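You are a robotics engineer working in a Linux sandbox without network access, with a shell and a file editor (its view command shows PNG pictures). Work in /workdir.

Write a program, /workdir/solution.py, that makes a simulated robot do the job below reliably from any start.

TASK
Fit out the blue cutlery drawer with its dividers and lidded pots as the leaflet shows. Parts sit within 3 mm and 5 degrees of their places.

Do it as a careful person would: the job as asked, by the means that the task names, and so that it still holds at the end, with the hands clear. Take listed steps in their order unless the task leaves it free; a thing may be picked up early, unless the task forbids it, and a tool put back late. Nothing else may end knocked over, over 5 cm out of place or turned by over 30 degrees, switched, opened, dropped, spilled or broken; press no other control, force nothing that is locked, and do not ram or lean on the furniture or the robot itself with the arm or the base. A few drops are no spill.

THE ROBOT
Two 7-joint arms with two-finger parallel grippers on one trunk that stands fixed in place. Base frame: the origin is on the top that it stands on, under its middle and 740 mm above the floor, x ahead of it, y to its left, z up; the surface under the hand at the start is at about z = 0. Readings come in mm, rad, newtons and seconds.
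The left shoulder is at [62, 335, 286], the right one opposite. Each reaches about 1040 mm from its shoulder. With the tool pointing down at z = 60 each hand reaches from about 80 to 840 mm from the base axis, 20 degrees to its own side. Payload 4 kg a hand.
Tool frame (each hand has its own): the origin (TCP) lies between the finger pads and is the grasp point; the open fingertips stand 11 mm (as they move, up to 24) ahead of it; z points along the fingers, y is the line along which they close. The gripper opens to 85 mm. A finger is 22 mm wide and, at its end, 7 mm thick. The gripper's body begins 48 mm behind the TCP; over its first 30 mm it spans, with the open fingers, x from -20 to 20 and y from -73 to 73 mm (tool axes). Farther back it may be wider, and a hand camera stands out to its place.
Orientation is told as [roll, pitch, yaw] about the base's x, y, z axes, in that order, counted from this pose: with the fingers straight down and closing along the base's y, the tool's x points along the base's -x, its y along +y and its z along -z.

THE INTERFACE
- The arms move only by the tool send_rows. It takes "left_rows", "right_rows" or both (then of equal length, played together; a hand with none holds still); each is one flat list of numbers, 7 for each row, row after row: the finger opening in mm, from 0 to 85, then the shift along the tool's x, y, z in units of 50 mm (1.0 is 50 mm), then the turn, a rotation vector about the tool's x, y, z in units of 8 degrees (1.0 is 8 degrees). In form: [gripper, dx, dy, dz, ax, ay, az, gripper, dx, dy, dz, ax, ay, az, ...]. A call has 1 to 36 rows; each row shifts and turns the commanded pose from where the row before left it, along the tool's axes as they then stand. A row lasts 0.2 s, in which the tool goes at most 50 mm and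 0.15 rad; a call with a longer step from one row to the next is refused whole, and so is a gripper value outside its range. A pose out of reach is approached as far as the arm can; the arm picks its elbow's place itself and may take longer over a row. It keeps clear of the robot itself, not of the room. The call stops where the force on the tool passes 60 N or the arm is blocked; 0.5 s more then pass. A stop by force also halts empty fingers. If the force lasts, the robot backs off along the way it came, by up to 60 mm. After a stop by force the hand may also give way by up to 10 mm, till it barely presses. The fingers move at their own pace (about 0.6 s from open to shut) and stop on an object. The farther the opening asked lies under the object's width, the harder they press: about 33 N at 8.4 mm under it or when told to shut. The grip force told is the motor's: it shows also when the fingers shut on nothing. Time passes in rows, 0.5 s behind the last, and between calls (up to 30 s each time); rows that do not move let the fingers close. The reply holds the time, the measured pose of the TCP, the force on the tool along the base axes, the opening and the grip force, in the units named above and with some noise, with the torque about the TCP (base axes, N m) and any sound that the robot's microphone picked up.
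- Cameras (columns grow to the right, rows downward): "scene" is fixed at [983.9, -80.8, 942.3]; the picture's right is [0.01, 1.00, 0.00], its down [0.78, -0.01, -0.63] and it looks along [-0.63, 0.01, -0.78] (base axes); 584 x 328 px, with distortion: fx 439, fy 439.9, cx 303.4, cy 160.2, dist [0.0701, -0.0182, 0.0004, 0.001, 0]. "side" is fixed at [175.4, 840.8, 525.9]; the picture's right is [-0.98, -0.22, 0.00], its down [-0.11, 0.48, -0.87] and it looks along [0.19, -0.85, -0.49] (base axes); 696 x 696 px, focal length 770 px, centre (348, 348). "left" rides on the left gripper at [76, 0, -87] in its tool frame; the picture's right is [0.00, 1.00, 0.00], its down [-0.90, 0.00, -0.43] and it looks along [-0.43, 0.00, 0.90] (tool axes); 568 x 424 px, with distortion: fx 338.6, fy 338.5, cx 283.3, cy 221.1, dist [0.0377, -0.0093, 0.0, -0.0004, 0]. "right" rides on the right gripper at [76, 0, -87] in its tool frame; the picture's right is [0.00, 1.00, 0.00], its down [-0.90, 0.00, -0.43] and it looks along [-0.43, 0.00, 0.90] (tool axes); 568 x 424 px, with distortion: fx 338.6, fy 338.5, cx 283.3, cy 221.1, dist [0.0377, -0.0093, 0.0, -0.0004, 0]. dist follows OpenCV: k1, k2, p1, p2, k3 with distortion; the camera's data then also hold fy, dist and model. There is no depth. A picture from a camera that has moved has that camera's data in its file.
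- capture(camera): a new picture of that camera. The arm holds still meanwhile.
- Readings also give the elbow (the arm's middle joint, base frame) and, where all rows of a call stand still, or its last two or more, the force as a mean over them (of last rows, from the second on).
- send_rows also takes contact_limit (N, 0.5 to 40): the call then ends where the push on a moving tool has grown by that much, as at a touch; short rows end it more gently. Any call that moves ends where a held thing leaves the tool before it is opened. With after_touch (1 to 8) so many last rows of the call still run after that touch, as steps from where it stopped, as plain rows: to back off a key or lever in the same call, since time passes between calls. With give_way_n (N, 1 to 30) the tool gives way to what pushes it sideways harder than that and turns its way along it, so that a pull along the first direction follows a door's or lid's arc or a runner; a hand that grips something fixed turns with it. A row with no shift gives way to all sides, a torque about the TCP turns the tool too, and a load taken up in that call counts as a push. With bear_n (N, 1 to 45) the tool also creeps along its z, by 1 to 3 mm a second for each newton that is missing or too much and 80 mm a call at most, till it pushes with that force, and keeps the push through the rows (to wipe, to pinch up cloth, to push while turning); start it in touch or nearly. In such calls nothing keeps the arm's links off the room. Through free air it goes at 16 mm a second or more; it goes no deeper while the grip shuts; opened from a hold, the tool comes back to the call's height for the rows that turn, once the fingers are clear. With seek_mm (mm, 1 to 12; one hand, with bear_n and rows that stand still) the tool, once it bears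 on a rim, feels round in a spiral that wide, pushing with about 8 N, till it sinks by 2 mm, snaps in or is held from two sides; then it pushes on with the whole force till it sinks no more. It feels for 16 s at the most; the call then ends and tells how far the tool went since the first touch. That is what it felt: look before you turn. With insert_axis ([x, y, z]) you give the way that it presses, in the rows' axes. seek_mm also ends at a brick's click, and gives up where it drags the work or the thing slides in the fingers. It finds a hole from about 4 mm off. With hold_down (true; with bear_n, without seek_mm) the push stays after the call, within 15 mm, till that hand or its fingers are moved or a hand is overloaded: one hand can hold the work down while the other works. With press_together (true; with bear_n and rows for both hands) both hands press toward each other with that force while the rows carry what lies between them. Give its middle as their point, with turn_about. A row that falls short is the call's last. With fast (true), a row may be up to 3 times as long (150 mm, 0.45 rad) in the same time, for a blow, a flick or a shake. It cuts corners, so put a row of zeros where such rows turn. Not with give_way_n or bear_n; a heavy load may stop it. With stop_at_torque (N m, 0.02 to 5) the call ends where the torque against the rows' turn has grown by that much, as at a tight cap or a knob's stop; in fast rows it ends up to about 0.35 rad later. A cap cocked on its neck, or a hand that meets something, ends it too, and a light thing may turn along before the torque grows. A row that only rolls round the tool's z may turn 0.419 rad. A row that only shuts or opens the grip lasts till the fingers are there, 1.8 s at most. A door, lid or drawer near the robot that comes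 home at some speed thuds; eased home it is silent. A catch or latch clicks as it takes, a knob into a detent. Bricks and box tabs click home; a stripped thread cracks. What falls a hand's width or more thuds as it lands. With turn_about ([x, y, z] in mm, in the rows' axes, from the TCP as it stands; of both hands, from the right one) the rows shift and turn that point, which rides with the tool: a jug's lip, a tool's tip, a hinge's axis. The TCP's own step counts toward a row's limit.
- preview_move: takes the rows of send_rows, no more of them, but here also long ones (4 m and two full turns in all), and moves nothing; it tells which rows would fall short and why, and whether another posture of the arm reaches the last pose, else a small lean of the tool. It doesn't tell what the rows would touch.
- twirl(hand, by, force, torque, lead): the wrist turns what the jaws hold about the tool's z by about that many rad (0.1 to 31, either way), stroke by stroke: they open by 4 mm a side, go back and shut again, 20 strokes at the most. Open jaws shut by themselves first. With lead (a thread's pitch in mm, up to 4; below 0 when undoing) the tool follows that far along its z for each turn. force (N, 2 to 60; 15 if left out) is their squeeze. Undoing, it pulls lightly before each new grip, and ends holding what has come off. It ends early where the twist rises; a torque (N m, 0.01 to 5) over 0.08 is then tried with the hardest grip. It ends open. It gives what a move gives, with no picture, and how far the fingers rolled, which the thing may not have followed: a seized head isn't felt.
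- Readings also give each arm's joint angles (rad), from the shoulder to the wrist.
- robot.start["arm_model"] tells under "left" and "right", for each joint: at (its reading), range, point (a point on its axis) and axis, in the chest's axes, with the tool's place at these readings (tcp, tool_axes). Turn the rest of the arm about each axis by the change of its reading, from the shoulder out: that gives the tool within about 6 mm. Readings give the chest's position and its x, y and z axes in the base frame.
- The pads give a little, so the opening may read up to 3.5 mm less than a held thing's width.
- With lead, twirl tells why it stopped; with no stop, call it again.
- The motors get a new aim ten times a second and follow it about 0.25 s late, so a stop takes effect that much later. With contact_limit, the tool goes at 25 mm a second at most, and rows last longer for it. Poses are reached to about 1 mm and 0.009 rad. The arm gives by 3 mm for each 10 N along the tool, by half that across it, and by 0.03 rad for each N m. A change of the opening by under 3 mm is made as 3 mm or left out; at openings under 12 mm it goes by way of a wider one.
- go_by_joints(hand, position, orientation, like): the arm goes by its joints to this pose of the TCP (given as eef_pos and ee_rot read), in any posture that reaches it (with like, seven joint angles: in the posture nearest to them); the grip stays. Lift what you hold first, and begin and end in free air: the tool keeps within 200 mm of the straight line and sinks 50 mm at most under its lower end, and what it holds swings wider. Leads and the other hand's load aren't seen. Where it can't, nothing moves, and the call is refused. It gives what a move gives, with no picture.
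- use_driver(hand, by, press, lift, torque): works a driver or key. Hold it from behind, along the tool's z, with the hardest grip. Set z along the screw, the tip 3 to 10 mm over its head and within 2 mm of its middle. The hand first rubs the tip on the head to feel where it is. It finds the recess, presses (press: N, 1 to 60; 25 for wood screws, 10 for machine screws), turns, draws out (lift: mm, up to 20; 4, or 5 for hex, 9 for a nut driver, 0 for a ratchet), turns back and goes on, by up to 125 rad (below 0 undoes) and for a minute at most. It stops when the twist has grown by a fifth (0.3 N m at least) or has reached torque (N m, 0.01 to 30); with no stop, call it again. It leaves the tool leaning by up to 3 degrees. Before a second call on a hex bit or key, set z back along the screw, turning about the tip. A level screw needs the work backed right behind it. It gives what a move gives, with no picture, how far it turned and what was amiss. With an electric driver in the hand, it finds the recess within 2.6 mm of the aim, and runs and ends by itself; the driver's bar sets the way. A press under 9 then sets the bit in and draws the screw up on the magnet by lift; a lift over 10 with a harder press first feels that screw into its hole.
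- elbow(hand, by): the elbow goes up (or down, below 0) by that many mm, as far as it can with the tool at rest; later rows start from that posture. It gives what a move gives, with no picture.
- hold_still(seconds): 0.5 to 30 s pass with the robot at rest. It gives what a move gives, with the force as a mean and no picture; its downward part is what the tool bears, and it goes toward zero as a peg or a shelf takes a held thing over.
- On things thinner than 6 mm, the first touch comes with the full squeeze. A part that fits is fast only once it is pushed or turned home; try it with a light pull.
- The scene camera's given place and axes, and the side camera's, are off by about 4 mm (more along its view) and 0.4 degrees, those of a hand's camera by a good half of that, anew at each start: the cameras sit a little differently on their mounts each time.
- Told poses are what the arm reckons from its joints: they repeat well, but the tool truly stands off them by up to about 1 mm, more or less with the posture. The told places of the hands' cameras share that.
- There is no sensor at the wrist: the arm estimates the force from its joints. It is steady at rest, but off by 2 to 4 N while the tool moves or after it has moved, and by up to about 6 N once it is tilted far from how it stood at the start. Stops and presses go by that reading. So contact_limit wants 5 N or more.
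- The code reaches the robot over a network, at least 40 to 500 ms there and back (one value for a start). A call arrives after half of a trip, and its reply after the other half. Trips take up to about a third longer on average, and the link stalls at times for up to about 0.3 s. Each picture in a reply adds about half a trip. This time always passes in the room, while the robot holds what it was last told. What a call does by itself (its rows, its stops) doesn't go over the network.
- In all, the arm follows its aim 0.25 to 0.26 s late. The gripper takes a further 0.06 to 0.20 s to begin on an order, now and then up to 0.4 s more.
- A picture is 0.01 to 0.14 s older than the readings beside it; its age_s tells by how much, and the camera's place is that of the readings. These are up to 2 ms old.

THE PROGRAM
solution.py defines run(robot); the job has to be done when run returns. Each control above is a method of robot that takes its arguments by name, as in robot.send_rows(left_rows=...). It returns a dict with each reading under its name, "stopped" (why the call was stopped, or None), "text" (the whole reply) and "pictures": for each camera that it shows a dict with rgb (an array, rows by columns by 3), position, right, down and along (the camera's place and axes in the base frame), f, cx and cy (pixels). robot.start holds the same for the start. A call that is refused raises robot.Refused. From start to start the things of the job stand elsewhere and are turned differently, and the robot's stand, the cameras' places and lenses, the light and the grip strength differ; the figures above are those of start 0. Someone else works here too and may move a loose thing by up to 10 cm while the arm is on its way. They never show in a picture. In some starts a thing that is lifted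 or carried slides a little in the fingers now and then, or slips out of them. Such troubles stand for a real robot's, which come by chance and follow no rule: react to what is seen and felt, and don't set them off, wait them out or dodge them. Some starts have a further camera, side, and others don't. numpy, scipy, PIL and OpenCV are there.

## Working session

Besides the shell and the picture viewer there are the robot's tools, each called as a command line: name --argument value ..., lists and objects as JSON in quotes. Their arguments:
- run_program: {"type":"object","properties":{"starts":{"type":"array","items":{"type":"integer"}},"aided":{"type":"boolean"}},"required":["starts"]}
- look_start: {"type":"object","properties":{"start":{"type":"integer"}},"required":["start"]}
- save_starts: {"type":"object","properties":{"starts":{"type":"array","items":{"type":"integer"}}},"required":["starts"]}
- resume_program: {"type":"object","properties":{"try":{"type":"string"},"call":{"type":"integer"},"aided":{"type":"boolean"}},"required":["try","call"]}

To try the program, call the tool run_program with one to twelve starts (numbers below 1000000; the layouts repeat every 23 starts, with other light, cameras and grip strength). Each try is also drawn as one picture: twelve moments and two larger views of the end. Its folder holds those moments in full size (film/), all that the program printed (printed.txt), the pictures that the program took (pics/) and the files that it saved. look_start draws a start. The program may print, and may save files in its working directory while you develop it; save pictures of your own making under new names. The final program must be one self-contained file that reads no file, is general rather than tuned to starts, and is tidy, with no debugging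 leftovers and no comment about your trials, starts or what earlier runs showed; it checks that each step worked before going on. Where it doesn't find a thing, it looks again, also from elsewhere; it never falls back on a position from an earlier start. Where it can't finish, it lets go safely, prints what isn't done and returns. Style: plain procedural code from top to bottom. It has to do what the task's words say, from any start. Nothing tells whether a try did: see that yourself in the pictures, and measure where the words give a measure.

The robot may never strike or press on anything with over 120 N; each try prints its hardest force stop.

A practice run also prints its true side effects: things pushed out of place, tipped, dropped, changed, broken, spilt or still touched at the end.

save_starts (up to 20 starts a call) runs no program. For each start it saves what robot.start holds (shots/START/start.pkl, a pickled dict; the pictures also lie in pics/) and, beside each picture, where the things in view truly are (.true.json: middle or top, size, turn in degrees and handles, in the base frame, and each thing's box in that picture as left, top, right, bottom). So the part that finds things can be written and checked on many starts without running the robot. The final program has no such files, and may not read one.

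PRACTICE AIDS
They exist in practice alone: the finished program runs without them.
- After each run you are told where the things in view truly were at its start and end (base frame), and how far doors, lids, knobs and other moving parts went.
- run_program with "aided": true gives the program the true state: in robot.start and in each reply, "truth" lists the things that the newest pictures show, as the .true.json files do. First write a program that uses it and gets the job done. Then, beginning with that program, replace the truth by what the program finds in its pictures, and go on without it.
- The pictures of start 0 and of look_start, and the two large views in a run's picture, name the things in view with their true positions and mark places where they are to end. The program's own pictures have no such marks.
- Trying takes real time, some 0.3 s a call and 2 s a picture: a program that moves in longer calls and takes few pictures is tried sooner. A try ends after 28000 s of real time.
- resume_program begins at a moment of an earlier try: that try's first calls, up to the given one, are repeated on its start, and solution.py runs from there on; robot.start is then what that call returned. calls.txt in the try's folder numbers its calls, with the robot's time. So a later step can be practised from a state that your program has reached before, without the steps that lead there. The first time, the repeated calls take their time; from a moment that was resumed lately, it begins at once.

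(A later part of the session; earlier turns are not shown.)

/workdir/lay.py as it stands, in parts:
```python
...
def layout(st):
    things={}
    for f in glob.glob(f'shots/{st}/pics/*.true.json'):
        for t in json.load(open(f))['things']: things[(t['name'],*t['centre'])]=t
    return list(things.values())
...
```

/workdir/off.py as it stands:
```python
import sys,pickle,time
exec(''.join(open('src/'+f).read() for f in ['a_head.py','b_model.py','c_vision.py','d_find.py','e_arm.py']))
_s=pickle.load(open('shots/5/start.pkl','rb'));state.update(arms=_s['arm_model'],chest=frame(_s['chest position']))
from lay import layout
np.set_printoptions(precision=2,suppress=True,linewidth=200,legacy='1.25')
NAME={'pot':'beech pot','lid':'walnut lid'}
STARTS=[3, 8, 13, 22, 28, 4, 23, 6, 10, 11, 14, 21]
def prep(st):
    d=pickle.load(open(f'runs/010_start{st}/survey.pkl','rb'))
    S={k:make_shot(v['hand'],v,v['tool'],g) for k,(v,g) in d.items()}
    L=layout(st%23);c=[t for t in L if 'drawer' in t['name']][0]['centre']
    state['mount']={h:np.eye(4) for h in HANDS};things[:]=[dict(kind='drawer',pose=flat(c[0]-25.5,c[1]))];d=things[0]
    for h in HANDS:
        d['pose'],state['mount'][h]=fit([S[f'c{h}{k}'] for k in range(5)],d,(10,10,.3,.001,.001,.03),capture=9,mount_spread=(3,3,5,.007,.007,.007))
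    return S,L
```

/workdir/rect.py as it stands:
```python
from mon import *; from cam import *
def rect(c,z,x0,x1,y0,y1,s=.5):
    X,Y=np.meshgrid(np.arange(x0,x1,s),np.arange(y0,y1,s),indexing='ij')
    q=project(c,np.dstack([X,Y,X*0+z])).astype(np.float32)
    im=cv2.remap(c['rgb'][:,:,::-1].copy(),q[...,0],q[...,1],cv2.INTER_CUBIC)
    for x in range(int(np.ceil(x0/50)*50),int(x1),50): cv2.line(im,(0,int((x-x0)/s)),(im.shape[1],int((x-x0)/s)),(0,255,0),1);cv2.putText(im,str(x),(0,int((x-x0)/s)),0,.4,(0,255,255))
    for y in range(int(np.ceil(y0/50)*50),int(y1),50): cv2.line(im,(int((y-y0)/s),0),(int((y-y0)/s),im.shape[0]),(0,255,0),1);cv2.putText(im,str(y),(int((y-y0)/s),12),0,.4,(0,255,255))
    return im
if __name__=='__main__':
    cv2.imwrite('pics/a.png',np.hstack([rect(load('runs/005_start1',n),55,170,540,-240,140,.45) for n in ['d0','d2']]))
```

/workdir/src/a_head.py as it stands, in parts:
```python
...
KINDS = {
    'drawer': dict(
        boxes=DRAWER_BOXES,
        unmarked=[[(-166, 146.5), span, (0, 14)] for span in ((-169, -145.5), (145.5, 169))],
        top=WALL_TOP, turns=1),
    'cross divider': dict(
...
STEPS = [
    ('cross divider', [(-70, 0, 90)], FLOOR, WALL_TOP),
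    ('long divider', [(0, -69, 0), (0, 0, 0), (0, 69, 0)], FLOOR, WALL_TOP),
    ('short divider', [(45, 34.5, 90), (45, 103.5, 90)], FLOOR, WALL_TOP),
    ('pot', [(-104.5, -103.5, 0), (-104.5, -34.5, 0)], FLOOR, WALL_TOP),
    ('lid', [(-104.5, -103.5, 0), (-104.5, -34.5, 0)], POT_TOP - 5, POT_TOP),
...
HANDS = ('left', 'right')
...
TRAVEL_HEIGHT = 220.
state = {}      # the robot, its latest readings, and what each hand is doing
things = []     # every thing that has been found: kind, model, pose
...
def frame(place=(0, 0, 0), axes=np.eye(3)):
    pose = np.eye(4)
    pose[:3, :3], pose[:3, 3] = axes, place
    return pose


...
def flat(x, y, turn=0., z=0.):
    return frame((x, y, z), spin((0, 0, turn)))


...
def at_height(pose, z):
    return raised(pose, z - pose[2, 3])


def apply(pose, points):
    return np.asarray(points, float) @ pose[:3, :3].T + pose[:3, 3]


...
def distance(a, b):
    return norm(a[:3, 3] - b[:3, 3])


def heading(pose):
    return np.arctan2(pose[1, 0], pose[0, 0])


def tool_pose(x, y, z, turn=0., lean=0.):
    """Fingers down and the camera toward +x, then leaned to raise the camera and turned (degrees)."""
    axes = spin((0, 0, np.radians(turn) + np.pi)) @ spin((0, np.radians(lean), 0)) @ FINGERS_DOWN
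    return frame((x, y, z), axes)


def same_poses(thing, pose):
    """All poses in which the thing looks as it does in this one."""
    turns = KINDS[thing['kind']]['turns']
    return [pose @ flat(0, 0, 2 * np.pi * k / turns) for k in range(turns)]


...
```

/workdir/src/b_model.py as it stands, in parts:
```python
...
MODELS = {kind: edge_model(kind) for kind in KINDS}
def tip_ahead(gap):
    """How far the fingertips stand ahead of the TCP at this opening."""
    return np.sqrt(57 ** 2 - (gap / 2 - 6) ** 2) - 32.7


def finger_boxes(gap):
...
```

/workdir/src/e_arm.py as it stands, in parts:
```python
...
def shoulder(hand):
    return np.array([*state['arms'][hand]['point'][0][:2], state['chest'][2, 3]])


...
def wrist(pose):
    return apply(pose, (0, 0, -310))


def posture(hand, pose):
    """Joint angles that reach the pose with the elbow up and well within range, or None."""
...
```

```bash
cd /workdir; ls src; wc -l src/*; cat src/d_find.py; sed -n '/^def outline_spots/,$p' src/c_vision.py
```

```text
a_head.py
b_model.py
c_vision.py
d_find.py
dev_survey.py
e_arm.py
  143 src/a_head.py
   74 src/b_model.py
  217 src/c_vision.py
   33 src/d_find.py
   28 src/dev_survey.py
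  142 src/e_arm.py
  637 total
# ------------------------------------------------------------------ finding things

ON_TABLE = (4, 4, .15, .002, .002, .06)


def overlaps(thing, other):
    """Whether the two would stand in each other."""
    points = apply(inv(other['pose']) @ thing['pose'], MODELS[thing['kind']]['points'])
    boxes = MODELS[other['kind']]['boxes']
    return inside(np.stack([boxes[:, :, 0].min(0) - 2, boxes[:, :, 1].max(0) + 2], 1)[None], points).any()


def search(shots, kinds, area):
    """Add to the known things those of these kinds that the pictures show standing in the area."""
    found = []
    for kind in kinds:
        for pose in outline_spots(shots, kind, area, 7):
            for turn in (0, np.pi)[:1 + (KINDS[kind]['turns'] == 1)]:
                thing = dict(kind=kind, pose=pose @ flat(0, 0, turn), home=False)
                thing['pose'] = fit(shots, thing, ON_TABLE)[0]
                found.append((overall_likeness(shots, thing), thing))
    for value, thing in sorted(found, key=lambda pair: -pair[0]):
        if value > .66 and missing(thing['kind']) and not any(overlaps(thing, other) for other in things):
            thing['value'] = value
            things.append(thing)


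def missing(kind):
    """How many parts of this kind have still to be found."""
    wanted = sum(len(places) for name, places, _, _ in STEPS if name == kind)
    return wanted - sum(thing['kind'] == kind for thing in things)


def outline_spots(shots, kind, area, count):
    """Likely poses of a kind within an area (x0, x1, y0, y1).

    The pictures are laid onto the level of the kind's top, where its outline has its true shape.
    """
    model, top = MODELS[kind], KINDS[kind]['top']
    cell = 3. if kind == 'drawer' else 2.
    chosen = np.isclose(model['points'][:, 2], top) & (model['normals'][:, :, 2].sum(1) == 1)
    points, along, shares = model['points'][chosen], model['along'][chosen], model['shares'][chosen]
    inward = model['faces'][chosen].sum(1) * [1, 1, 0]
    inward /= norm(inward, axis=1)[:, None]
    radius = int(norm(points[:, :2], axis=1).max() / cell) + 5
    xs, ys = (np.arange(low - radius * cell, high + radius * cell, cell) for low, high in (area[:2], area[2:]))
    level = np.stack(np.broadcast_arrays(xs[:, None], ys, top), -1)
    layers, views = np.zeros((3, len(xs), len(ys)), np.float32), 0
    for shot in shots:
        spots = pixels(shot, apply(inv(camera(shot)), level))
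        eye, coarse = camera(shot)[:3, 3], level[::3, ::3]
        behind = eye + (coarse - eye) * (eye[2] - FLOOR - 1) / (eye[2] - top)
        covered = screened(shot, behind.reshape(-1, 3)).reshape(coarse.shape[:2])
        valid = in_picture(shot, spots) & ~covered.repeat(3, 0).repeat(3, 1)[:len(xs), :len(ys)]
        laid = cv2.GaussianBlur(sample(cv2.GaussianBlur(shot['image'], (0, 0), .8), spots), (0, 0), .6)
        dx, dy = cv2.Sobel(laid, cv2.CV_32F, 0, 1) / 8, cv2.Sobel(laid, cv2.CV_32F, 1, 0) / 8
        power = (dx * dx + dy * dy).sum(2) + 9 ** 2
        layers += valid * np.array([(dy * dy - dx * dx).sum(2) / power, -2 * (dx * dy).sum(2) / power,
                                    np.clip(sample(shot['warmth'], spots) / .04, 0, 1)])
        views = views + valid
    layers /= np.maximum(views, 1).astype(np.float32)
    best, best_turn = np.zeros(layers.shape[1:]), np.zeros(layers.shape[1:])
    for turn in np.arange(0, 2 * np.pi / max(KINDS[kind]['turns'], 2), min(.08, 1.6 / radius)):
        angles = 2 * (np.arctan2(along[:, 1], along[:, 0]) + turn)
        sums = []
        for layer, where, values in ((0, points, np.cos(angles)), (1, points, np.sin(angles)),
                                     (2, points + 2 * inward, 1), (2, points - 5 * inward, 1)):
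            kernel = np.zeros((2 * radius + 1,) * 2, np.float32)
            np.add.at(kernel, tuple(np.rint(apply(flat(0, 0, turn), where)[:, :2] / cell + radius).astype(int).T), values * shares)
            sums.append(cv2.filter2D(layers[layer], -1, kernel / shares.sum(), borderType=cv2.BORDER_CONSTANT))
        score = (sums[0] + sums[1]) * sums[2] * (1 - .3 * sums[3])
        best_turn[score > best] = turn
        best = np.maximum(best, score)
    best[:radius] = best[-radius:] = best[:, :radius] = best[:, -radius:] = 0
    poses = []
    while len(poses) < count and best.max() > .12:
        i, j = np.unravel_index(best.argmax(), best.shape)
        poses.append(flat(xs[i], ys[j], best_turn[i, j]))
        best[(np.abs(apply(inv(poses[-1]), level)[..., :2]) < np.maximum(.6 * points[:, :2].max(0), 7)).all(2)] = 0
    return poses
```

```bash
cd /workdir; cat > src/f_plan.py <<'E'
# ------------------------------------------------------------------ choosing a grip

def grip_on(kind, turn, lean):
    """The tool's pose in a part's frame, when it holds the part from above."""
    grip = tool_pose(0, 0, 0, turn, lean)
    along, slant = grip[:3, 2], np.radians(lean)
    middle = KINDS[kind]['tips'] + 11 * abs(np.sin(slant)) + 7 * np.cos(slant)
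    grip[:3, 3] = (0, 0, middle) - (tip_ahead(KINDS[kind]['width']) - 7) * along
    return grip


def hand_points(opening):
    """Points all over the hand, its camera and the wrist, in the tool's frame."""
    boxes = [*finger_boxes(opening), [(-38, 38), (-45, 45), (-150, -55)], [(50, 105), (-40, 40), (-125, -70)],
             [(-42, 42), (-42, 42), (-330, -150)]]
    grids = [np.meshgrid(*(np.linspace(low, high, int((high - low) / 14) + 2) for low, high in box)) for box in boxes]
    return np.vstack([np.stack(grid, -1).reshape(-1, 3) for grid in grids])


def clearance(pose, kind, but):
    """The least distance between the table, a column or a known thing and a hand that takes or leaves a part."""
    points = apply(pose, np.vstack([hand_points(KINDS[kind]['opening']), hand_points(KINDS[kind]['width'])]))
    least = min(points[:, 2].min(), *(norm(points[:, :2] - shoulder(hand)[:2], axis=1).min() - 50 for hand in HANDS))
    points = points[points[:, 2] < 125]
    for thing in things:
        if thing is not but and distance(thing['pose'], pose) < 400 and len(points):
            local, boxes = apply(inv(thing['pose']), points)[:, None], MODELS[thing['kind']]['boxes']
            least = min(least, norm(np.maximum(np.maximum(boxes[:, :, 0] - local, local - boxes[:, :, 1]), 0), axis=2).min())
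    return least


def within_reach(hand, pose):
    """Whether the arm can go straight up from the pose, clear of the trunk and the other arm."""
    line = np.linspace(shoulder(hand), wrist(pose), 25)[:, :2]
    other = shoulder(HANDS[hand == 'left'])[:2]
    return (norm(line - state['chest'][:2, 3], axis=1).min() > 85 and norm(line - other, axis=1).min() > 190
            and posture(hand, pose) is not None and posture(hand, at_height(pose, TRAVEL_HEIGHT)) is not None)


def awkwardness(hand, pose):
    """A cost for poses near the limits of the arm's reach and of its wrist's roll."""
    low, high = wrist(pose) - shoulder(hand), wrist(at_height(pose, TRAVEL_HEIGHT)) - shoulder(hand)
    if norm(low) < 252 or norm(high) > 715:
        return np.inf
    roll = abs((heading(pose) - np.arctan2(low[1], low[0]) + np.pi) % (2 * np.pi) - np.pi)
    return .3 * max(0, 265 - norm(low)) + .2 * max(0, norm(high) - 670) + 1.5 * roll ** 2


def choose_grip(thing, places):
    """The best way to take a part to one of the places: hand, grip, and the part's pose there."""
    kind, ways = thing['kind'], []
    turns = range(0, 360, {'lid': 15, 'pot': 90}.get(kind, 180))
    leans = range(-20, 21, 5) if 'divider' in kind else range(-36, 25, 4)
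    for hand, turn, lean in itertools.product(HANDS, turns, leans):
        grip = grip_on(kind, turn, lean)
        cost = abs(lean) + awkwardness(hand, thing['pose'] @ grip) + 15 * thing['failed'].count((hand, turn))
        if cost < np.inf:
            ways += [(cost + awkwardness(hand, goal @ grip) + rank, hand, turn, grip, place, goal)
                     for rank, place in enumerate(places) for goal in same_poses(thing, place)]
    best, best_cost = None, np.inf
    for cost, hand, turn, grip, place, goal in sorted(ways, key=lambda way: way[0]):
        if cost >= best_cost:
            break
        if within_reach(hand, thing['pose'] @ grip) and within_reach(hand, goal @ grip):
            room = clearance(thing['pose'] @ grip, kind, thing)
            cost += 2 * max(0, 12 - room)
            if room > 3 and cost < best_cost and clearance(goal @ grip, kind, thing) > 1.5:
                best, best_cost = dict(hand=hand, turn=turn, grip=grip, goal=goal), cost
    return best


E
sed -i "s/thing = dict(kind=kind, pose=pose @ flat(0, 0, turn), home=False)/thing = dict(kind=kind, pose=pose @ flat(0, 0, turn), home=False, failed=[])/" src/d_find.py
sed -i "s/'e_arm.py'\]/'e_arm.py','f_plan.py']/" off.py
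cat > t9.py <<'E'
exec(open('off.py').read())
INV={'beech pot':'pot','walnut lid':'lid'}
for st in range(23):
    L=layout(st);c=[t for t in L if 'drawer' in t['name']][0]['centre']
    things[:]=[dict(kind='drawer',pose=flat(c[0]-25.5,c[1]),home=True)];t0=time.time()
    for t in L:
        k=INV.get(t['name'],t['name'])
        if k in KINDS: things.append(dict(kind=k,pose=flat(*t['centre'][:2],np.radians(t['yaw']+180*(k=='long divider'))),home=False,failed=[]))
    out=[]
    for kind,places,z,rim in STEPS:
        for x,y,a in places:
            place=things[0]['pose']@flat(x,y,np.radians(a),z)
            for t in [t for t in things if t['kind']==kind and not t['home']]:
                w=choose_grip(t,[place])
                if w: break
                out.append('NONE%s'%t['pose'][:2,3])
            if w:
                g=w['grip'];room=clearance(t['pose']@g,kind,t);t['pose']=w['goal'];t['home']=True
                out.append(f"{kind[:2]}:{w['hand'][0]}{np.degrees(np.arctan2(g[2,0],-g[2,2])):.0f}/{np.degrees(heading(w['goal']@g)):.0f}"+(f'!{room:.0f}' if room<11 else ''))
    print(st,*out,round(time.time()-t0,1))
A,L=prep(3)
from rect import rect
cv2.imwrite('pics/a.png',np.hstack([rect(A[k],z,-150,150,-150,150,.5) for k,z in [('r0',0),('cleft4',0),('r0',150)]]))
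E
time python3 t9.py
```

```text
0 cr:l0/-90!10 lo:l0/-0!10 lo:l0/-0!10 lo:l0/-0 sh:l15/-90 sh:r0/90!10 po:r0/90 po:r0/90 li:r0/45 li:r0/75 0.4
1 cr:l0/-90!10 lo:l0/-0!10 lo:l0/-0!10 lo:l0/-0 sh:l15/-90 sh:r0/90 po:r0/90 po:r0/90 li:r0/30 li:r0/45 0.3
2 cr:l0/-90!10 lo:l0/-0!10 lo:l0/-0!10 lo:l0/-0 sh:l15/-90 sh:r-5/90!4 po:r0/90 po:r0/90 li:r0/60 li:l20/-45 0.6
3 cr:l0/-90!10 lo:l0/-0!10 lo:l0/-0!10 lo:l0/-0 sh:l15/-90 sh:l0/-90 po:r-12/90 po:r0/90 li:r-28/75 li:r0/105 0.4
4 cr:l0/-90!10 lo:l0/-0!10 lo:l0/-0!10 lo:l0/-0 sh:l15/-90 sh:r0/90 po:r-20/90 po:r-4/90 li:r0/30 li:r0/60 0.3
5 cr:l0/-90!10 lo:l0/-0!10 lo:l0/-0!10 lo:l0/-0 sh:l15/-90 sh:r0/90 po:r-24/90 po:r0/90 li:r0/45 li:l-16/-45 0.4
6 cr:l0/-90!10 lo:l0/-0!10 lo:l0/-0!10 lo:l0/-0 sh:l0/-90 sh:r0/90 po:r0/90 po:r0/90 li:r-4/15 li:r0/60 0.3
7 cr:l0/-90!10 lo:l0/-0!10 lo:l0/-0!10 lo:l0/-0 sh:l15/-90 sh:l0/-90 po:r-8/90 po:r0/90 li:r0/45 li:r0/75 0.3
8 cr:l0/-90!10 lo:l0/-0!10 lo:l0/-0!10 lo:l0/-0 sh:l15/-90 sh:l0/-90 po:r0/90 po:r0/90 li:r0/60 li:r-28/60 0.4
9 cr:l0/-90!10 lo:l0/-0!11 lo:l0/-0!10 lo:l0/-0 sh:r-10/90 sh:r0/90 po:r-4/-0 po:r-12/90 li:r-4/30 li:r0/30 0.3
10 cr:l0/-90!10 lo:l0/-0!10 lo:l0/-0!10 lo:l0/-0 sh:l15/-90 sh:r0/90 po:r0/90 po:r0/90 li:l20/-75 li:r0/60 0.3
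11 cr:l0/-90!10 lo:l0/-0!11 lo:l0/-0!10 lo:l0/-0 sh:r-10/90 sh:r0/90 po:r-4/-0 po:r0/90 li:r-4/60 li:l-16/-15 0.4
12 cr:l0/-90!10 lo:l0/-0!10 lo:l0/-0!10 lo:l0/-0 sh:l15/-90 sh:l0/-90 po:r0/90 po:r-12/90 li:r0/75 li:r0/90 0.3
13 cr:l0/-90!10 lo:l0/-0!10 lo:l0/-0!10 lo:l0/-0 sh:l15/-90 sh:l0/-90 po:r0/90 po:r-28/90 li:r0/45 li:r-28/30 0.3
14 cr:l0/-90!10 lo:l0/-0!10 lo:l0/-0!10 lo:l0/-0 sh:l10/-90 sh:r0/90 po:l8/-90 po:r0/90 li:r-4/60 li:r0/30 0.4
15 cr:l0/-90!10 lo:l0/-0!10 lo:l0/-0!10 lo:l0/-0 sh:l15/-90 sh:l0/-90 po:r0/90 po:r0/90 li:r-4/45 li:r0/90 0.3
16 cr:l0/-90!10 lo:l0/-0!10 lo:l0/-0!10 lo:l0/-0 sh:l15/-90 sh:r-10/90!3 po:r0/90 po:r0/90 li:r0/60 li:r0/45 0.7
17 cr:l0/-90!10 lo:l0/-0!10 lo:l0/-0!10 lo:l0/-0 sh:l15/-90 sh:r0/90 po:r0/90 po:r0/90 li:l-16/-30 li:r0/30 0.4
18 cr:l0/-90!10 lo:l0/-0!10 lo:l0/-0!10 lo:l0/-0 sh:l15/-90 sh:r0/90 po:r0/90 po:r0/90 li:r-16/45 li:r0/90 0.4
19 cr:l0/-90!10 lo:l0/-0!10 lo:l0/-0!10 lo:l0/-0 sh:l0/-90 sh:r-10/90!4 po:r0/90 po:r0/90 li:l8/-90 li:r0/45 0.8
20 cr:l0/-90!10 lo:l0/-0!10 lo:l0/-0!10 lo:l0/-0 sh:l15/-90 NONE[ 320. -350.] po:r0/90 po:r0/90 li:r-20/60 li:r0/75 0.7
21 cr:l0/-90!10 lo:l0/-0!10 lo:l0/-0!10 lo:l0/-0 sh:l15/-90!3 sh:l0/-90 po:l-20/-0 po:r0/90 li:r0/75 li:r0/30 0.5
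22 cr:l0/-90!10 lo:l0/-0!10 lo:l0/-0!10 lo:l0/-0 sh:l0/-90 sh:r0/90 po:r0/90 po:l8/-90 li:r-12/75 li:r0/45 0.3
real	0m11.233s
user	0m10.759s
sys	0m0.431s
```

View /workdir/start0/pics/000_side.png

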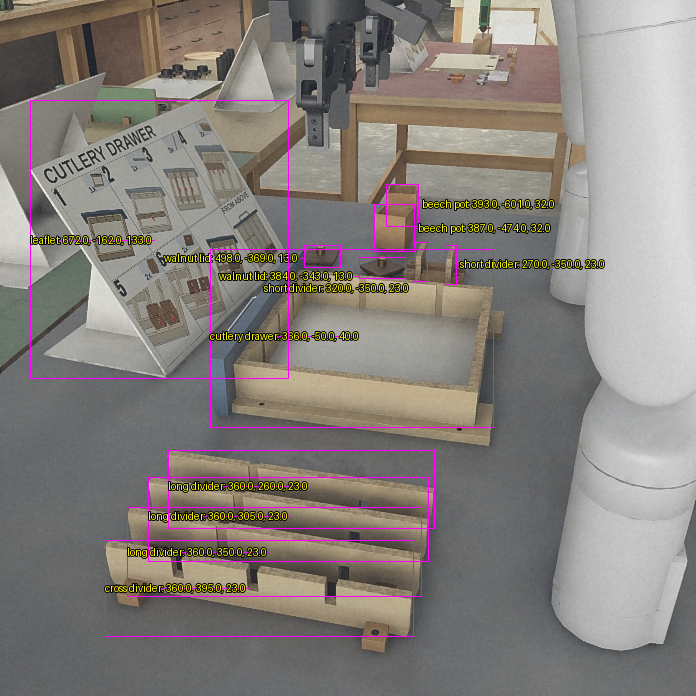

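```bash
cd /workdir; ls; ls src runs | head -80; cat src/a_head.py src/b_model.py
```

```text
ba.py
base.py
cam.py
kin.py
lay.py
lf.py
mon.py
off.py
ov.py
pics
plan.py
rect.py
runs
shots
solution.py
src
start0
sv.py
t1.py
t2.py
t3.py
t4.py
t5.py
t6.py
t7.py
t8.py
t8b.py
t9.py
vis.py
runs:
003_start1
004_start1
005_start1
006_start1
007_start1
008_start1
009_start0
009_start2
009_start3
009_start5
010_start10
010_start11
010_start13
010_start14
010_start21
010_start22
010_start23
010_start28
010_start3
010_start4
010_start6
010_start8

src:
a_head.py
b_model.py
c_vision.py
d_find.py
dev_survey.py
e_arm.py
f_plan.py
"""Fit out the cutlery drawer with its dividers and lidded pots, as the leaflet shows.

Every thing is found by fitting a model of its edges to the pictures of the hand cameras.
Lengths are in mm, angles in rad unless said otherwise, and poses are 4 x 4 matrices in the
base frame. The drawer's frame lies on the table under the middle of its inside, with x
toward the blue front. A part's frame lies in the middle of its underside, with x along it.
"""
import itertools

import cv2
import numpy as np
from numpy.linalg import inv, norm
from scipy.spatial.transform import Rotation

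# ------------------------------------------------------------------ the kit and the leaflet

FLOOR, WALL_TOP, DIVIDER_TOP, POT_TOP = 8., 57.3, 53., 72.

DRAWER_BOXES = [[(-146.5, 146.5), (-145.5, 145.5), (0, FLOOR)], [(146.5, 164), (-173, 173), (0, 79.5)]]
for side in (-1, 1):
    DRAWER_BOXES.append([(side * 138.5, side * 146.5), (-145.5, 145.5), (FLOOR, WALL_TOP)])
    DRAWER_BOXES.append([(-138.5, 138.5), (side * 137.5, side * 145.5), (FLOOR, WALL_TOP)])
    for span in ((-137.5, -74), (-64, -5), (5, 64), (74, 137.5)):
        DRAWER_BOXES.append([(side * 134.5, side * 138.5), span, (FLOOR, WALL_TOP)])
    for span in ((-134.5, -75), (-65, 40), (50, 134.5)):
        DRAWER_BOXES.append([span, (side * 133.5, side * 137.5), (FLOOR, WALL_TOP)])

BOARD = (-4.5, 4.5)
SQUARE = (-28.5, 28.5)

# boxes, unmarked: the shape, with and without edges to fit. top: height of the outline that is searched for. turns: how many ways
# round it is the same. width, opening, tips: the jaws' gap on it, their gap on the way to
# it, and the height that the fingertips go down to.
KINDS = {
    'drawer': dict(
        boxes=DRAWER_BOXES,
        unmarked=[[(-166, 146.5), span, (0, 14)] for span in ((-169, -145.5), (145.5, 169))],
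        top=WALL_TOP, turns=1),
    'cross divider': dict(
        boxes=[[(-137, 137), BOARD, (0, 22.5)]]
        + [[span, BOARD, (22.5, 45)] for span in ((-137, -74), (-64, -5), (5, 64), (74, 137))],
        top=45, turns=2, width=9, opening=30, tips=17),
    'long divider': dict(
        boxes=[[span, BOARD, (0, 45)] for span in ((-138, -75), (-65, 40), (50, 138))]
        + [[(-75, -65), BOARD, (22.5, 45)], [(40, 50), (-2, 2), (0, 45)]],
        top=45, turns=1, width=9, opening=30, tips=19),
    'short divider': dict(
        boxes=[[(-32, 32), BOARD, (0, 45)]],
        top=45, turns=2, width=9, opening=30, tips=19),
    'pot': dict(
        boxes=[[SQUARE, SQUARE, (0, 4)]]
        + [[SQUARE, span, (4, 64)] for span in ((-28.5, -24.5), (24.5, 28.5))]
        + [[span, SQUARE, (4, 64)] for span in ((-28.5, -24.5), (24.5, 28.5))],
        top=64, turns=4, width=57, opening=78, tips=52),
    'lid': dict(
        boxes=[[SQUARE, SQUARE, (5, 10)]],
        unmarked=[[(-8, 8), (-8, 8), (10, 26)], [(-23.5, 23.5), (-23.5, 23.5), (0, 5)]],
        top=10, turns=4, width=16, opening=40, tips=12.5),
}

# The leaflet's steps: the kind, its places (x, y, turn in degrees) in the drawer, the height
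# of its underside when it is home, and the height at which it first meets a rim.
STEPS = [
    ('cross divider', [(-70, 0, 90)], FLOOR, WALL_TOP),
    ('long divider', [(0, -69, 0), (0, 0, 0), (0, 69, 0)], FLOOR, WALL_TOP),
    ('short divider', [(45, 34.5, 90), (45, 103.5, 90)], FLOOR, WALL_TOP),
    ('pot', [(-104.5, -103.5, 0), (-104.5, -34.5, 0)], FLOOR, WALL_TOP),
    ('lid', [(-104.5, -103.5, 0), (-104.5, -34.5, 0)], POT_TOP - 5, POT_TOP),
]

HANDS = ('left', 'right')
FINGERS_DOWN = np.diag([-1., 1., -1.])
TRAVEL_HEIGHT = 220.

state = {}      # the robot, its latest readings, and what each hand is doing
things = []     # every thing that has been found: kind, model, pose


class Trouble(Exception):
    """A step did not work."""


# ------------------------------------------------------------------ poses

def spin(vector):
    return cv2.Rodrigues(np.asarray(vector, float))[0]


def frame(place=(0, 0, 0), axes=np.eye(3)):
    pose = np.eye(4)
    pose[:3, :3], pose[:3, 3] = axes, place
    return pose


def nudge(six):
    return frame(six[:3], spin(six[3:]))


def flat(x, y, turn=0., z=0.):
    return frame((x, y, z), spin((0, 0, turn)))


def raised(pose, by):
    return frame((0, 0, by)) @ pose


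def at_height(pose, z):
    return raised(pose, z - pose[2, 3])


def apply(pose, points):
    return np.asarray(points, float) @ pose[:3, :3].T + pose[:3, 3]


def turn_between(a, b):
    """The rotation vector from pose a to pose b, in a's axes."""
    return Rotation.from_matrix(a[:3, :3].T @ b[:3, :3]).as_rotvec()


def distance(a, b):
    return norm(a[:3, 3] - b[:3, 3])


def heading(pose):
    return np.arctan2(pose[1, 0], pose[0, 0])


def tool_pose(x, y, z, turn=0., lean=0.):
    """Fingers down and the camera toward +x, then leaned to raise the camera and turned (degrees)."""
    axes = spin((0, 0, np.radians(turn) + np.pi)) @ spin((0, np.radians(lean), 0)) @ FINGERS_DOWN
    return frame((x, y, z), axes)


def same_poses(thing, pose):
    """All poses in which the thing looks as it does in this one."""
    turns = KINDS[thing['kind']]['turns']
    return [pose @ flat(0, 0, 2 * np.pi * k / turns) for k in range(turns)]


def nearest_twin(thing, pose, like):
    return min(same_poses(thing, pose), key=lambda twin: norm(turn_between(twin, like)))


# ------------------------------------------------------------------ models made of boxes

def inside(boxes, points):
    return ((points[:, None] > boxes[:, :, 0]) & (points[:, None] < boxes[:, :, 1])).all(2).any(1)


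def face_width(boxes, point, normal, across):
    """How far the face with this normal runs on from a point on its edge."""
    steps = np.arange(.25, 40, .5)
    on_face = point + steps[:, None] * across
    runs = inside(boxes, on_face - .1 * normal) & ~inside(boxes, on_face + .1 * normal)
    return steps[np.argmin(np.append(runs[:-1], False))]


def edge_model(kind):
    """Points along the edges of a kind's boxes, each with its two faces' normals and extents."""
    boxes = np.sort(np.array(KINDS[kind]['boxes'], float), 2)
    whole = np.sort(np.array(KINDS[kind]['boxes'] + KINDS[kind].get('unmarked', []), float), 2)
    spacing = 6 if kind == 'drawer' else 3
    unit, rows, shares = np.eye(3), [], []
    quarters = list(itertools.product((-1, 1), (-1, 1)))
    for k in range(3):
        i, j = (k + 1) % 3, (k + 2) % 3
        stations = np.arange(boxes[:, k].min() + .25, boxes[:, k].max(), .5)
        for a, b in itertools.product(np.unique(boxes[:, i]), np.unique(boxes[:, j])):
            line = stations[:, None] * unit[k] + a * unit[i] + b * unit[j]
            filled = np.array([inside(boxes, line + .1 * (p * unit[i] + q * unit[j])) for p, q in quarters]).T
            for run in np.split(np.arange(len(line)), np.flatnonzero((filled[1:] != filled[:-1]).any(1)) + 1):
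                pattern = filled[run[0]]
                if pattern.sum() % 2 == 0:
                    continue
                outward = -1 if pattern.sum() == 1 else 1
                p, q = quarters[np.argmax(pattern == (outward < 0))]
                n1, n2 = outward * p * unit[i], outward * q * unit[j]
                middle, length = line[run].mean(0), len(run) / 2
                f1 = outward * n2 * face_width(boxes, middle, n1, outward * n2)
                f2 = outward * n1 * face_width(boxes, middle, n2, outward * n1)
                count = max(1, int(length / spacing))
                for along in (np.arange(count) - (count - 1) / 2) * spacing:
                    rows.append([middle + along * unit[k], unit[k], n1, n2, f1, f2])
                    shares.append(count ** -.5)
    rows = np.array(rows)
    return dict(boxes=whole, points=rows[:, 0], along=rows[:, 1], normals=rows[:, 2:4], faces=rows[:, 4:6],
                shares=np.array(shares))


MODELS = {kind: edge_model(kind) for kind in KINDS}


def tip_ahead(gap):
    """How far the fingertips stand ahead of the TCP at this opening."""
    return np.sqrt(57 ** 2 - (gap / 2 - 6) ** 2) - 32.7


def finger_boxes(gap):
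    tip, half = tip_ahead(gap), gap / 2
    one = np.array([[(-11, 11), (half, half + 7), (tip - 14, tip)],
                    [(-11, 11), (half, half + 15), (tip - 38, tip - 14)],
                    [(-19, 19), (half - 1, half + 22), (tip - 75, tip - 37)],
                    [(-16, 16), (half + 12, min(half + 55, 75)), (-90, tip - 46)]])
    other = one.copy()
    other[:, 1] = -one[:, 1, ::-1]
    return np.vstack([one, other])


def hidden(boxes, eye, points):
    """Which of the points the boxes hide from the eye."""
    rays = (points - eye)[:, None]
    rays = np.where(np.abs(rays) < 1e-9, 1e-9, rays)
    low, high = (boxes[:, :, 0] - eye) / rays, (boxes[:, :, 1] - eye) / rays
    enter, leave = np.minimum(low, high).max(2), np.maximum(low, high).min(2)
    return ((enter < leave) & (enter < 1) & (leave > 0)).any(1)
```

```bash
cd /workdir; cat src/c_vision.py src/d_find.py
```

```text
# ------------------------------------------------------------------ seeing

COLUMN = np.array([[(-42., 42), (-42, 42), (0, 340)]])
LIGHT_AND_COLOUR = np.float32([[.6, 1.5, .4], [.6, 0, -.8], [.6, -1.5, .4]])


def make_shot(hand, picture, tool, gap):
    axes = np.array([picture['right'], picture['down'], picture['along']]).T
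    rgb = picture['rgb'].astype(np.float32)
    rgb *= 100 / max(rgb.mean(), 20)
    soft = cv2.GaussianBlur(rgb, (0, 0), 1.)
    tints = (soft[..., :2] - soft[..., 2:]) / (soft.sum(2, keepdims=True) + 30)
    warmth, yellow = np.moveaxis(tints - np.percentile(tints, 35, axis=(0, 1)), 2, 0).astype(np.float32)
    return dict(picture, hand=hand, tool=tool, image=rgb @ LIGHT_AND_COLOUR, warmth=warmth, yellow=yellow,
                eye=frame(picture['position'], Rotation.from_matrix(axes).as_matrix()),
                fingers=finger_boxes(gap) + [-1.5, 1.5])


def camera(shot):
    """Where the camera truly was: its told pose, put right by the error of its mount."""
    return shot['eye'] @ state['mount'][shot['hand']]


def pixels(shot, points):
    """Where points given in the camera's frame fall in its picture."""
    depth = np.maximum(points[..., 2], 1.)
    x, y = np.clip(points[..., 0] / depth, -1.5, 1.5), np.clip(points[..., 1] / depth, -1.5, 1.5)
    k1, k2, p1, p2, k3 = shot.get('dist', np.zeros(5))
    r = x * x + y * y
    swell = 1 + r * (k1 + r * (k2 + r * k3))
    x, y = x * swell + 2 * p1 * x * y + p2 * (r + 2 * x * x), y * swell + p1 * (r + 2 * y * y) + 2 * p2 * x * y
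    return np.stack([shot['cx'] + shot['f'] * x, shot['cy'] + shot.get('fy', shot['f']) * y], -1)


def in_picture(shot, spots, margin=5):
    height, width = shot['warmth'].shape
    return (spots > margin).all(-1) & (spots < [width - 1 - margin, height - 1 - margin]).all(-1)


def sample(image, spots):
    spots = spots.astype(np.float32)
    return cv2.remap(image, spots[..., 0], spots[..., 1], cv2.INTER_LINEAR, borderMode=cv2.BORDER_REPLICATE)


def screened(shot, points, but=None):
    """Which points (base frame) the fingers, the arms' columns or a known thing hide from the camera."""
    screens = [(shot['fingers'], shot['tool'])] + [(COLUMN, flat(*shoulder(hand)[:2])) for hand in HANDS]
    screens += [(MODELS[thing['kind']]['boxes'] + [-.5, .5], thing['pose']) for thing in things if thing is not but]
    eye, covered = camera(shot)[:3, 3], np.zeros(len(points), bool)
    for boxes, pose in screens:
        start, ends = apply(inv(pose), eye), apply(inv(pose), points)
        near = hidden(np.stack([boxes[:, :, 0].min(0), boxes[:, :, 1].max(0)], 1)[None], start, ends)
        covered[near] |= hidden(boxes, start, ends[near])
    return covered


def edges_in_sight(shot, thing, view):
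    """The thing's edge points that the picture shows, when view is its pose in the camera's frame.

    Gives their numbers, their normals in the picture, whether they lie on the thing's outline,
    and whether another edge runs so close that the two blur into one.
    """
    model = MODELS[thing['kind']]
    points, eye = model['points'], inv(view)[:3, 3]
    ahead = apply(view, points)
    spots = pixels(shot, ahead)
    along = pixels(shot, apply(view, points + model['along'])) - spots
    scale = norm(along, axis=1)
    normals = along[:, ::-1] * [1, -1] / np.maximum(scale, 1e-6)[:, None]
    facing = np.einsum('nkj,nj->nk', model['normals'], eye - points) > 0
    far_sides = pixels(shot, apply(view, points[:, None] + model['faces'])) - spots[:, None]
    widths = np.einsum('nkj,nj->nk', far_sides, normals)
    blurred, outline = (facing & (np.abs(widths) < 3)).any(1), ~facing.all(1)
    seen = (ahead[:, 2] > 20) & in_picture(shot, spots) & facing.any(1) & (outline | ~blurred)
    seen &= scale * ahead[:, 2] / shot['f'] > .25
    seen[seen] = ~hidden(model['boxes'], eye, (points + .15 * model['normals'].sum(1))[seen])
    seen[seen] = ~screened(shot, apply(camera(shot), ahead[seen]), thing)
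    normals *= np.where(outline, -np.sign((widths * facing).sum(1)), 1)[:, None]
    return np.flatnonzero(seen), normals[seen], outline[seen], blurred[seen]


def edge_offsets(shot, spots, normals, reach):
    """How far along each normal the clearest near edge lies (px), and how clear it is (0 to 1)."""
    steps = np.arange(-np.ceil(reach) - 2, np.ceil(reach) + 2.01, .5)
    across = spots[:, None] + steps[None, :, None] * normals[:, None]
    along = (normals[:, ::-1] * [1, -1])[:, None]
    profile = sum(sample(shot['image'], across + k * along) for k in range(-2, 3)) / 5
    slope = norm(profile[:, 4:] + profile[:, 3:-1] - profile[:, 1:-3] - profile[:, :-4], axis=2) / 3
    steps = steps[2:-2]
    peaks = (slope[:, 1:-1] >= slope[:, :-2]) & (slope[:, 1:-1] > slope[:, 2:])
    merit = peaks * slope[:, 1:-1] * np.exp(-(steps[1:-1] / reach) ** 2)
    rows, best = np.arange(len(spots)), merit.argmax(1) + 1
    before, peak, after = slope[rows, best - 1], slope[rows, best], slope[rows, best + 1]
    offsets = steps[best] + .25 * (before - after) / np.minimum(before - 2 * peak + after, -1e-6)
    found = merit.max(1) > 0
    return offsets * found, np.clip(peak / 10, 0, 1) ** 2 * found


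def fit(shots, thing, spread, pivot=None, capture=3., mount_spread=(0,) * 6):
    """Fit the thing's edges to the pictures, starting from its pose.

    spread tells how unsure that pose is along and about the pivot's axes (the thing's own, if
    none is given); capture is how far off an edge may be. With mount_spread, the error of the
    camera's mount is fitted too. Gives the pose, and how far the mount must be put right.
    """
    points = MODELS[thing['kind']]['points']
    pivot = thing['pose'] if pivot is None else pivot
    rest = inv(pivot) @ thing['pose']
    spread = np.array([*spread, *mount_spread], float)
    free = np.flatnonzero(spread)
    x = np.zeros(12)

    def view(shot, x):
        change = x * spread
        return inv(camera(shot) @ nudge(change[6:])) @ pivot @ nudge(change[:6]) @ rest

    for share in (1, .7, .45, .3, 0, 0):
        errors, slopes, weights, limits = [], [], [], []
        for shot in shots:
            numbers, normals, outline, blurred = edges_in_sight(shot, thing, view(shot, x))
            if len(numbers) < 6:
                continue
            ahead = apply(view(shot, x), points[numbers])
            spots = pixels(shot, ahead)
            reach = np.clip(share * capture * shot['f'] / np.median(ahead[:, 2]), 2, 30)
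            offsets, clear = edge_offsets(shot, spots, normals, reach)
            moved = [pixels(shot, apply(view(shot, x + 1e-3 * np.eye(12)[k]), points[numbers])) for k in free]
            slopes.append(((np.array(moved) - spots) * normals).sum(2).T / 1e-3)
            errors.append(-offsets)
            weights.append(clear * np.where(blurred, .2, 1) * np.where(outline | (share < .5), 1, .1))
            limits.append(np.full(len(numbers), reach / 3))
        if not errors:
            break
        errors, slopes, weights, limits = map(np.concatenate, (errors, slopes, weights, limits))
        step = np.zeros(len(free))
        for slack in (3, 2, 1, 1, 1, 1):
            trust = weights / (1 + ((errors + slopes @ step) / (slack * limits)) ** 2) ** 2 / .25
            step = -np.linalg.solve(slopes.T * trust @ slopes + np.eye(len(free)), slopes.T * trust @ errors + x[free])
        x[free] += step
    return pivot @ nudge((x * spread)[:6]) @ rest, nudge((x * spread)[6:])


def likeness(shot, thing):
    """How well the picture bears the thing out (0 to 1), or None if it hardly shows its place."""
    model = MODELS[thing['kind']]
    view = inv(camera(shot)) @ thing['pose']
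    numbers, normals, outline, blurred = edges_in_sight(shot, thing, view)
    if outline.sum() < 20:
        return None
    spots = pixels(shot, apply(view, model['points'][numbers]))
    offsets, clear = edge_offsets(shot, spots, normals, 3)
    hits = np.minimum(3 * clear, 1) * np.exp(-(offsets / np.where(blurred, 2, 1.3)) ** 4)
    weights = model['shares'][numbers] * np.where(outline, 1, .3)
    wooden = sample(shot['warmth'], (spots - 2 * normals)[None, outline]) > .02
    value = np.average(hits, weights=weights) * min(1, wooden.mean() / .6)
    if thing['kind'] == 'lid':
        ring = np.array([(np.cos(a), np.sin(a), 0) for a in np.arange(8) * np.pi / 4])
        knob, plate = sample(shot['yellow'], pixels(shot, apply(view, [ring * 4 + (0, 0, 26), ring * 23 + (0, 0, 10)])))
        value *= np.clip(.7 + 15 * (knob.mean() - np.median(plate)), .6, 1)
    return value


def overall_likeness(shots, thing):
    """The mean likeness in the two pictures that show the thing best."""
    values = sorted(value for value in (likeness(shot, thing) for shot in shots) if value is not None)
    return np.mean(values[-2:]) if values else 0.


def outline_spots(shots, kind, area, count):
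    """Likely poses of a kind within an area (x0, x1, y0, y1).

    The pictures are laid onto the level of the kind's top, where its outline has its true shape.
    """
    model, top = MODELS[kind], KINDS[kind]['top']
    cell = 3. if kind == 'drawer' else 2.
    chosen = np.isclose(model['points'][:, 2], top) & (model['normals'][:, :, 2].sum(1) == 1)
    points, along, shares = model['points'][chosen], model['along'][chosen], model['shares'][chosen]
    inward = model['faces'][chosen].sum(1) * [1, 1, 0]
    inward /= norm(inward, axis=1)[:, None]
    radius = int(norm(points[:, :2], axis=1).max() / cell) + 5
    xs, ys = (np.arange(low - radius * cell, high + radius * cell, cell) for low, high in (area[:2], area[2:]))
    level = np.stack(np.broadcast_arrays(xs[:, None], ys, top), -1)
    layers, views = np.zeros((3, len(xs), len(ys)), np.float32), 0
    for shot in shots:
        spots = pixels(shot, apply(inv(camera(shot)), level))
        eye, coarse = camera(shot)[:3, 3], level[::3, ::3]
        behind = eye + (coarse - eye) * (eye[2] - FLOOR - 1) / (eye[2] - top)
        covered = screened(shot, behind.reshape(-1, 3)).reshape(coarse.shape[:2])
        valid = in_picture(shot, spots) & ~covered.repeat(3, 0).repeat(3, 1)[:len(xs), :len(ys)]
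        laid = cv2.GaussianBlur(sample(cv2.GaussianBlur(shot['image'], (0, 0), .8), spots), (0, 0), .6)
        dx, dy = cv2.Sobel(laid, cv2.CV_32F, 0, 1) / 8, cv2.Sobel(laid, cv2.CV_32F, 1, 0) / 8
        power = (dx * dx + dy * dy).sum(2) + 9 ** 2
        layers += valid * np.array([(dy * dy - dx * dx).sum(2) / power, -2 * (dx * dy).sum(2) / power,
                                    np.clip(sample(shot['warmth'], spots) / .04, 0, 1)])
        views = views + valid
    layers /= np.maximum(views, 1).astype(np.float32)
    best, best_turn = np.zeros(layers.shape[1:]), np.zeros(layers.shape[1:])
    for turn in np.arange(0, 2 * np.pi / max(KINDS[kind]['turns'], 2), min(.08, 1.6 / radius)):
        angles = 2 * (np.arctan2(along[:, 1], along[:, 0]) + turn)
        sums = []
        for layer, where, values in ((0, points, np.cos(angles)), (1, points, np.sin(angles)),
                                     (2, points + 2 * inward, 1), (2, points - 5 * inward, 1)):
            kernel = np.zeros((2 * radius + 1,) * 2, np.float32)
            np.add.at(kernel, tuple(np.rint(apply(flat(0, 0, turn), where)[:, :2] / cell + radius).astype(int).T), values * shares)
            sums.append(cv2.filter2D(layers[layer], -1, kernel / shares.sum(), borderType=cv2.BORDER_CONSTANT))
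        score = (sums[0] + sums[1]) * sums[2] * (1 - .3 * sums[3])
        best_turn[score > best] = turn
        best = np.maximum(best, score)
    best[:radius] = best[-radius:] = best[:, :radius] = best[:, -radius:] = 0
    poses = []
    while len(poses) < count and best.max() > .12:
        i, j = np.unravel_index(best.argmax(), best.shape)
        poses.append(flat(xs[i], ys[j], best_turn[i, j]))
        best[(np.abs(apply(inv(poses[-1]), level)[..., :2]) < np.maximum(.6 * points[:, :2].max(0), 7)).all(2)] = 0
    return poses


# ------------------------------------------------------------------ finding things

ON_TABLE = (4, 4, .15, .002, .002, .06)


def overlaps(thing, other):
    """Whether the two would stand in each other."""
    points = apply(inv(other['pose']) @ thing['pose'], MODELS[thing['kind']]['points'])
    boxes = MODELS[other['kind']]['boxes']
    return inside(np.stack([boxes[:, :, 0].min(0) - 2, boxes[:, :, 1].max(0) + 2], 1)[None], points).any()


def search(shots, kinds, area):
    """Add to the known things those of these kinds that the pictures show standing in the area."""
    found = []
    for kind in kinds:
        for pose in outline_spots(shots, kind, area, 7):
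            for turn in (0, np.pi)[:1 + (KINDS[kind]['turns'] == 1)]:
                thing = dict(kind=kind, pose=pose @ flat(0, 0, turn), home=False, failed=[])
                thing['pose'] = fit(shots, thing, ON_TABLE)[0]
                found.append((overall_likeness(shots, thing), thing))
    for value, thing in sorted(found, key=lambda pair: -pair[0]):
        if value > .66 and missing(thing['kind']) and not any(overlaps(thing, other) for other in things):
            thing['value'] = value
            things.append(thing)


def missing(kind):
    """How many parts of this kind have still to be found."""
    wanted = sum(len(places) for name, places, _, _ in STEPS if name == kind)
    return wanted - sum(thing['kind'] == kind for thing in things)
```

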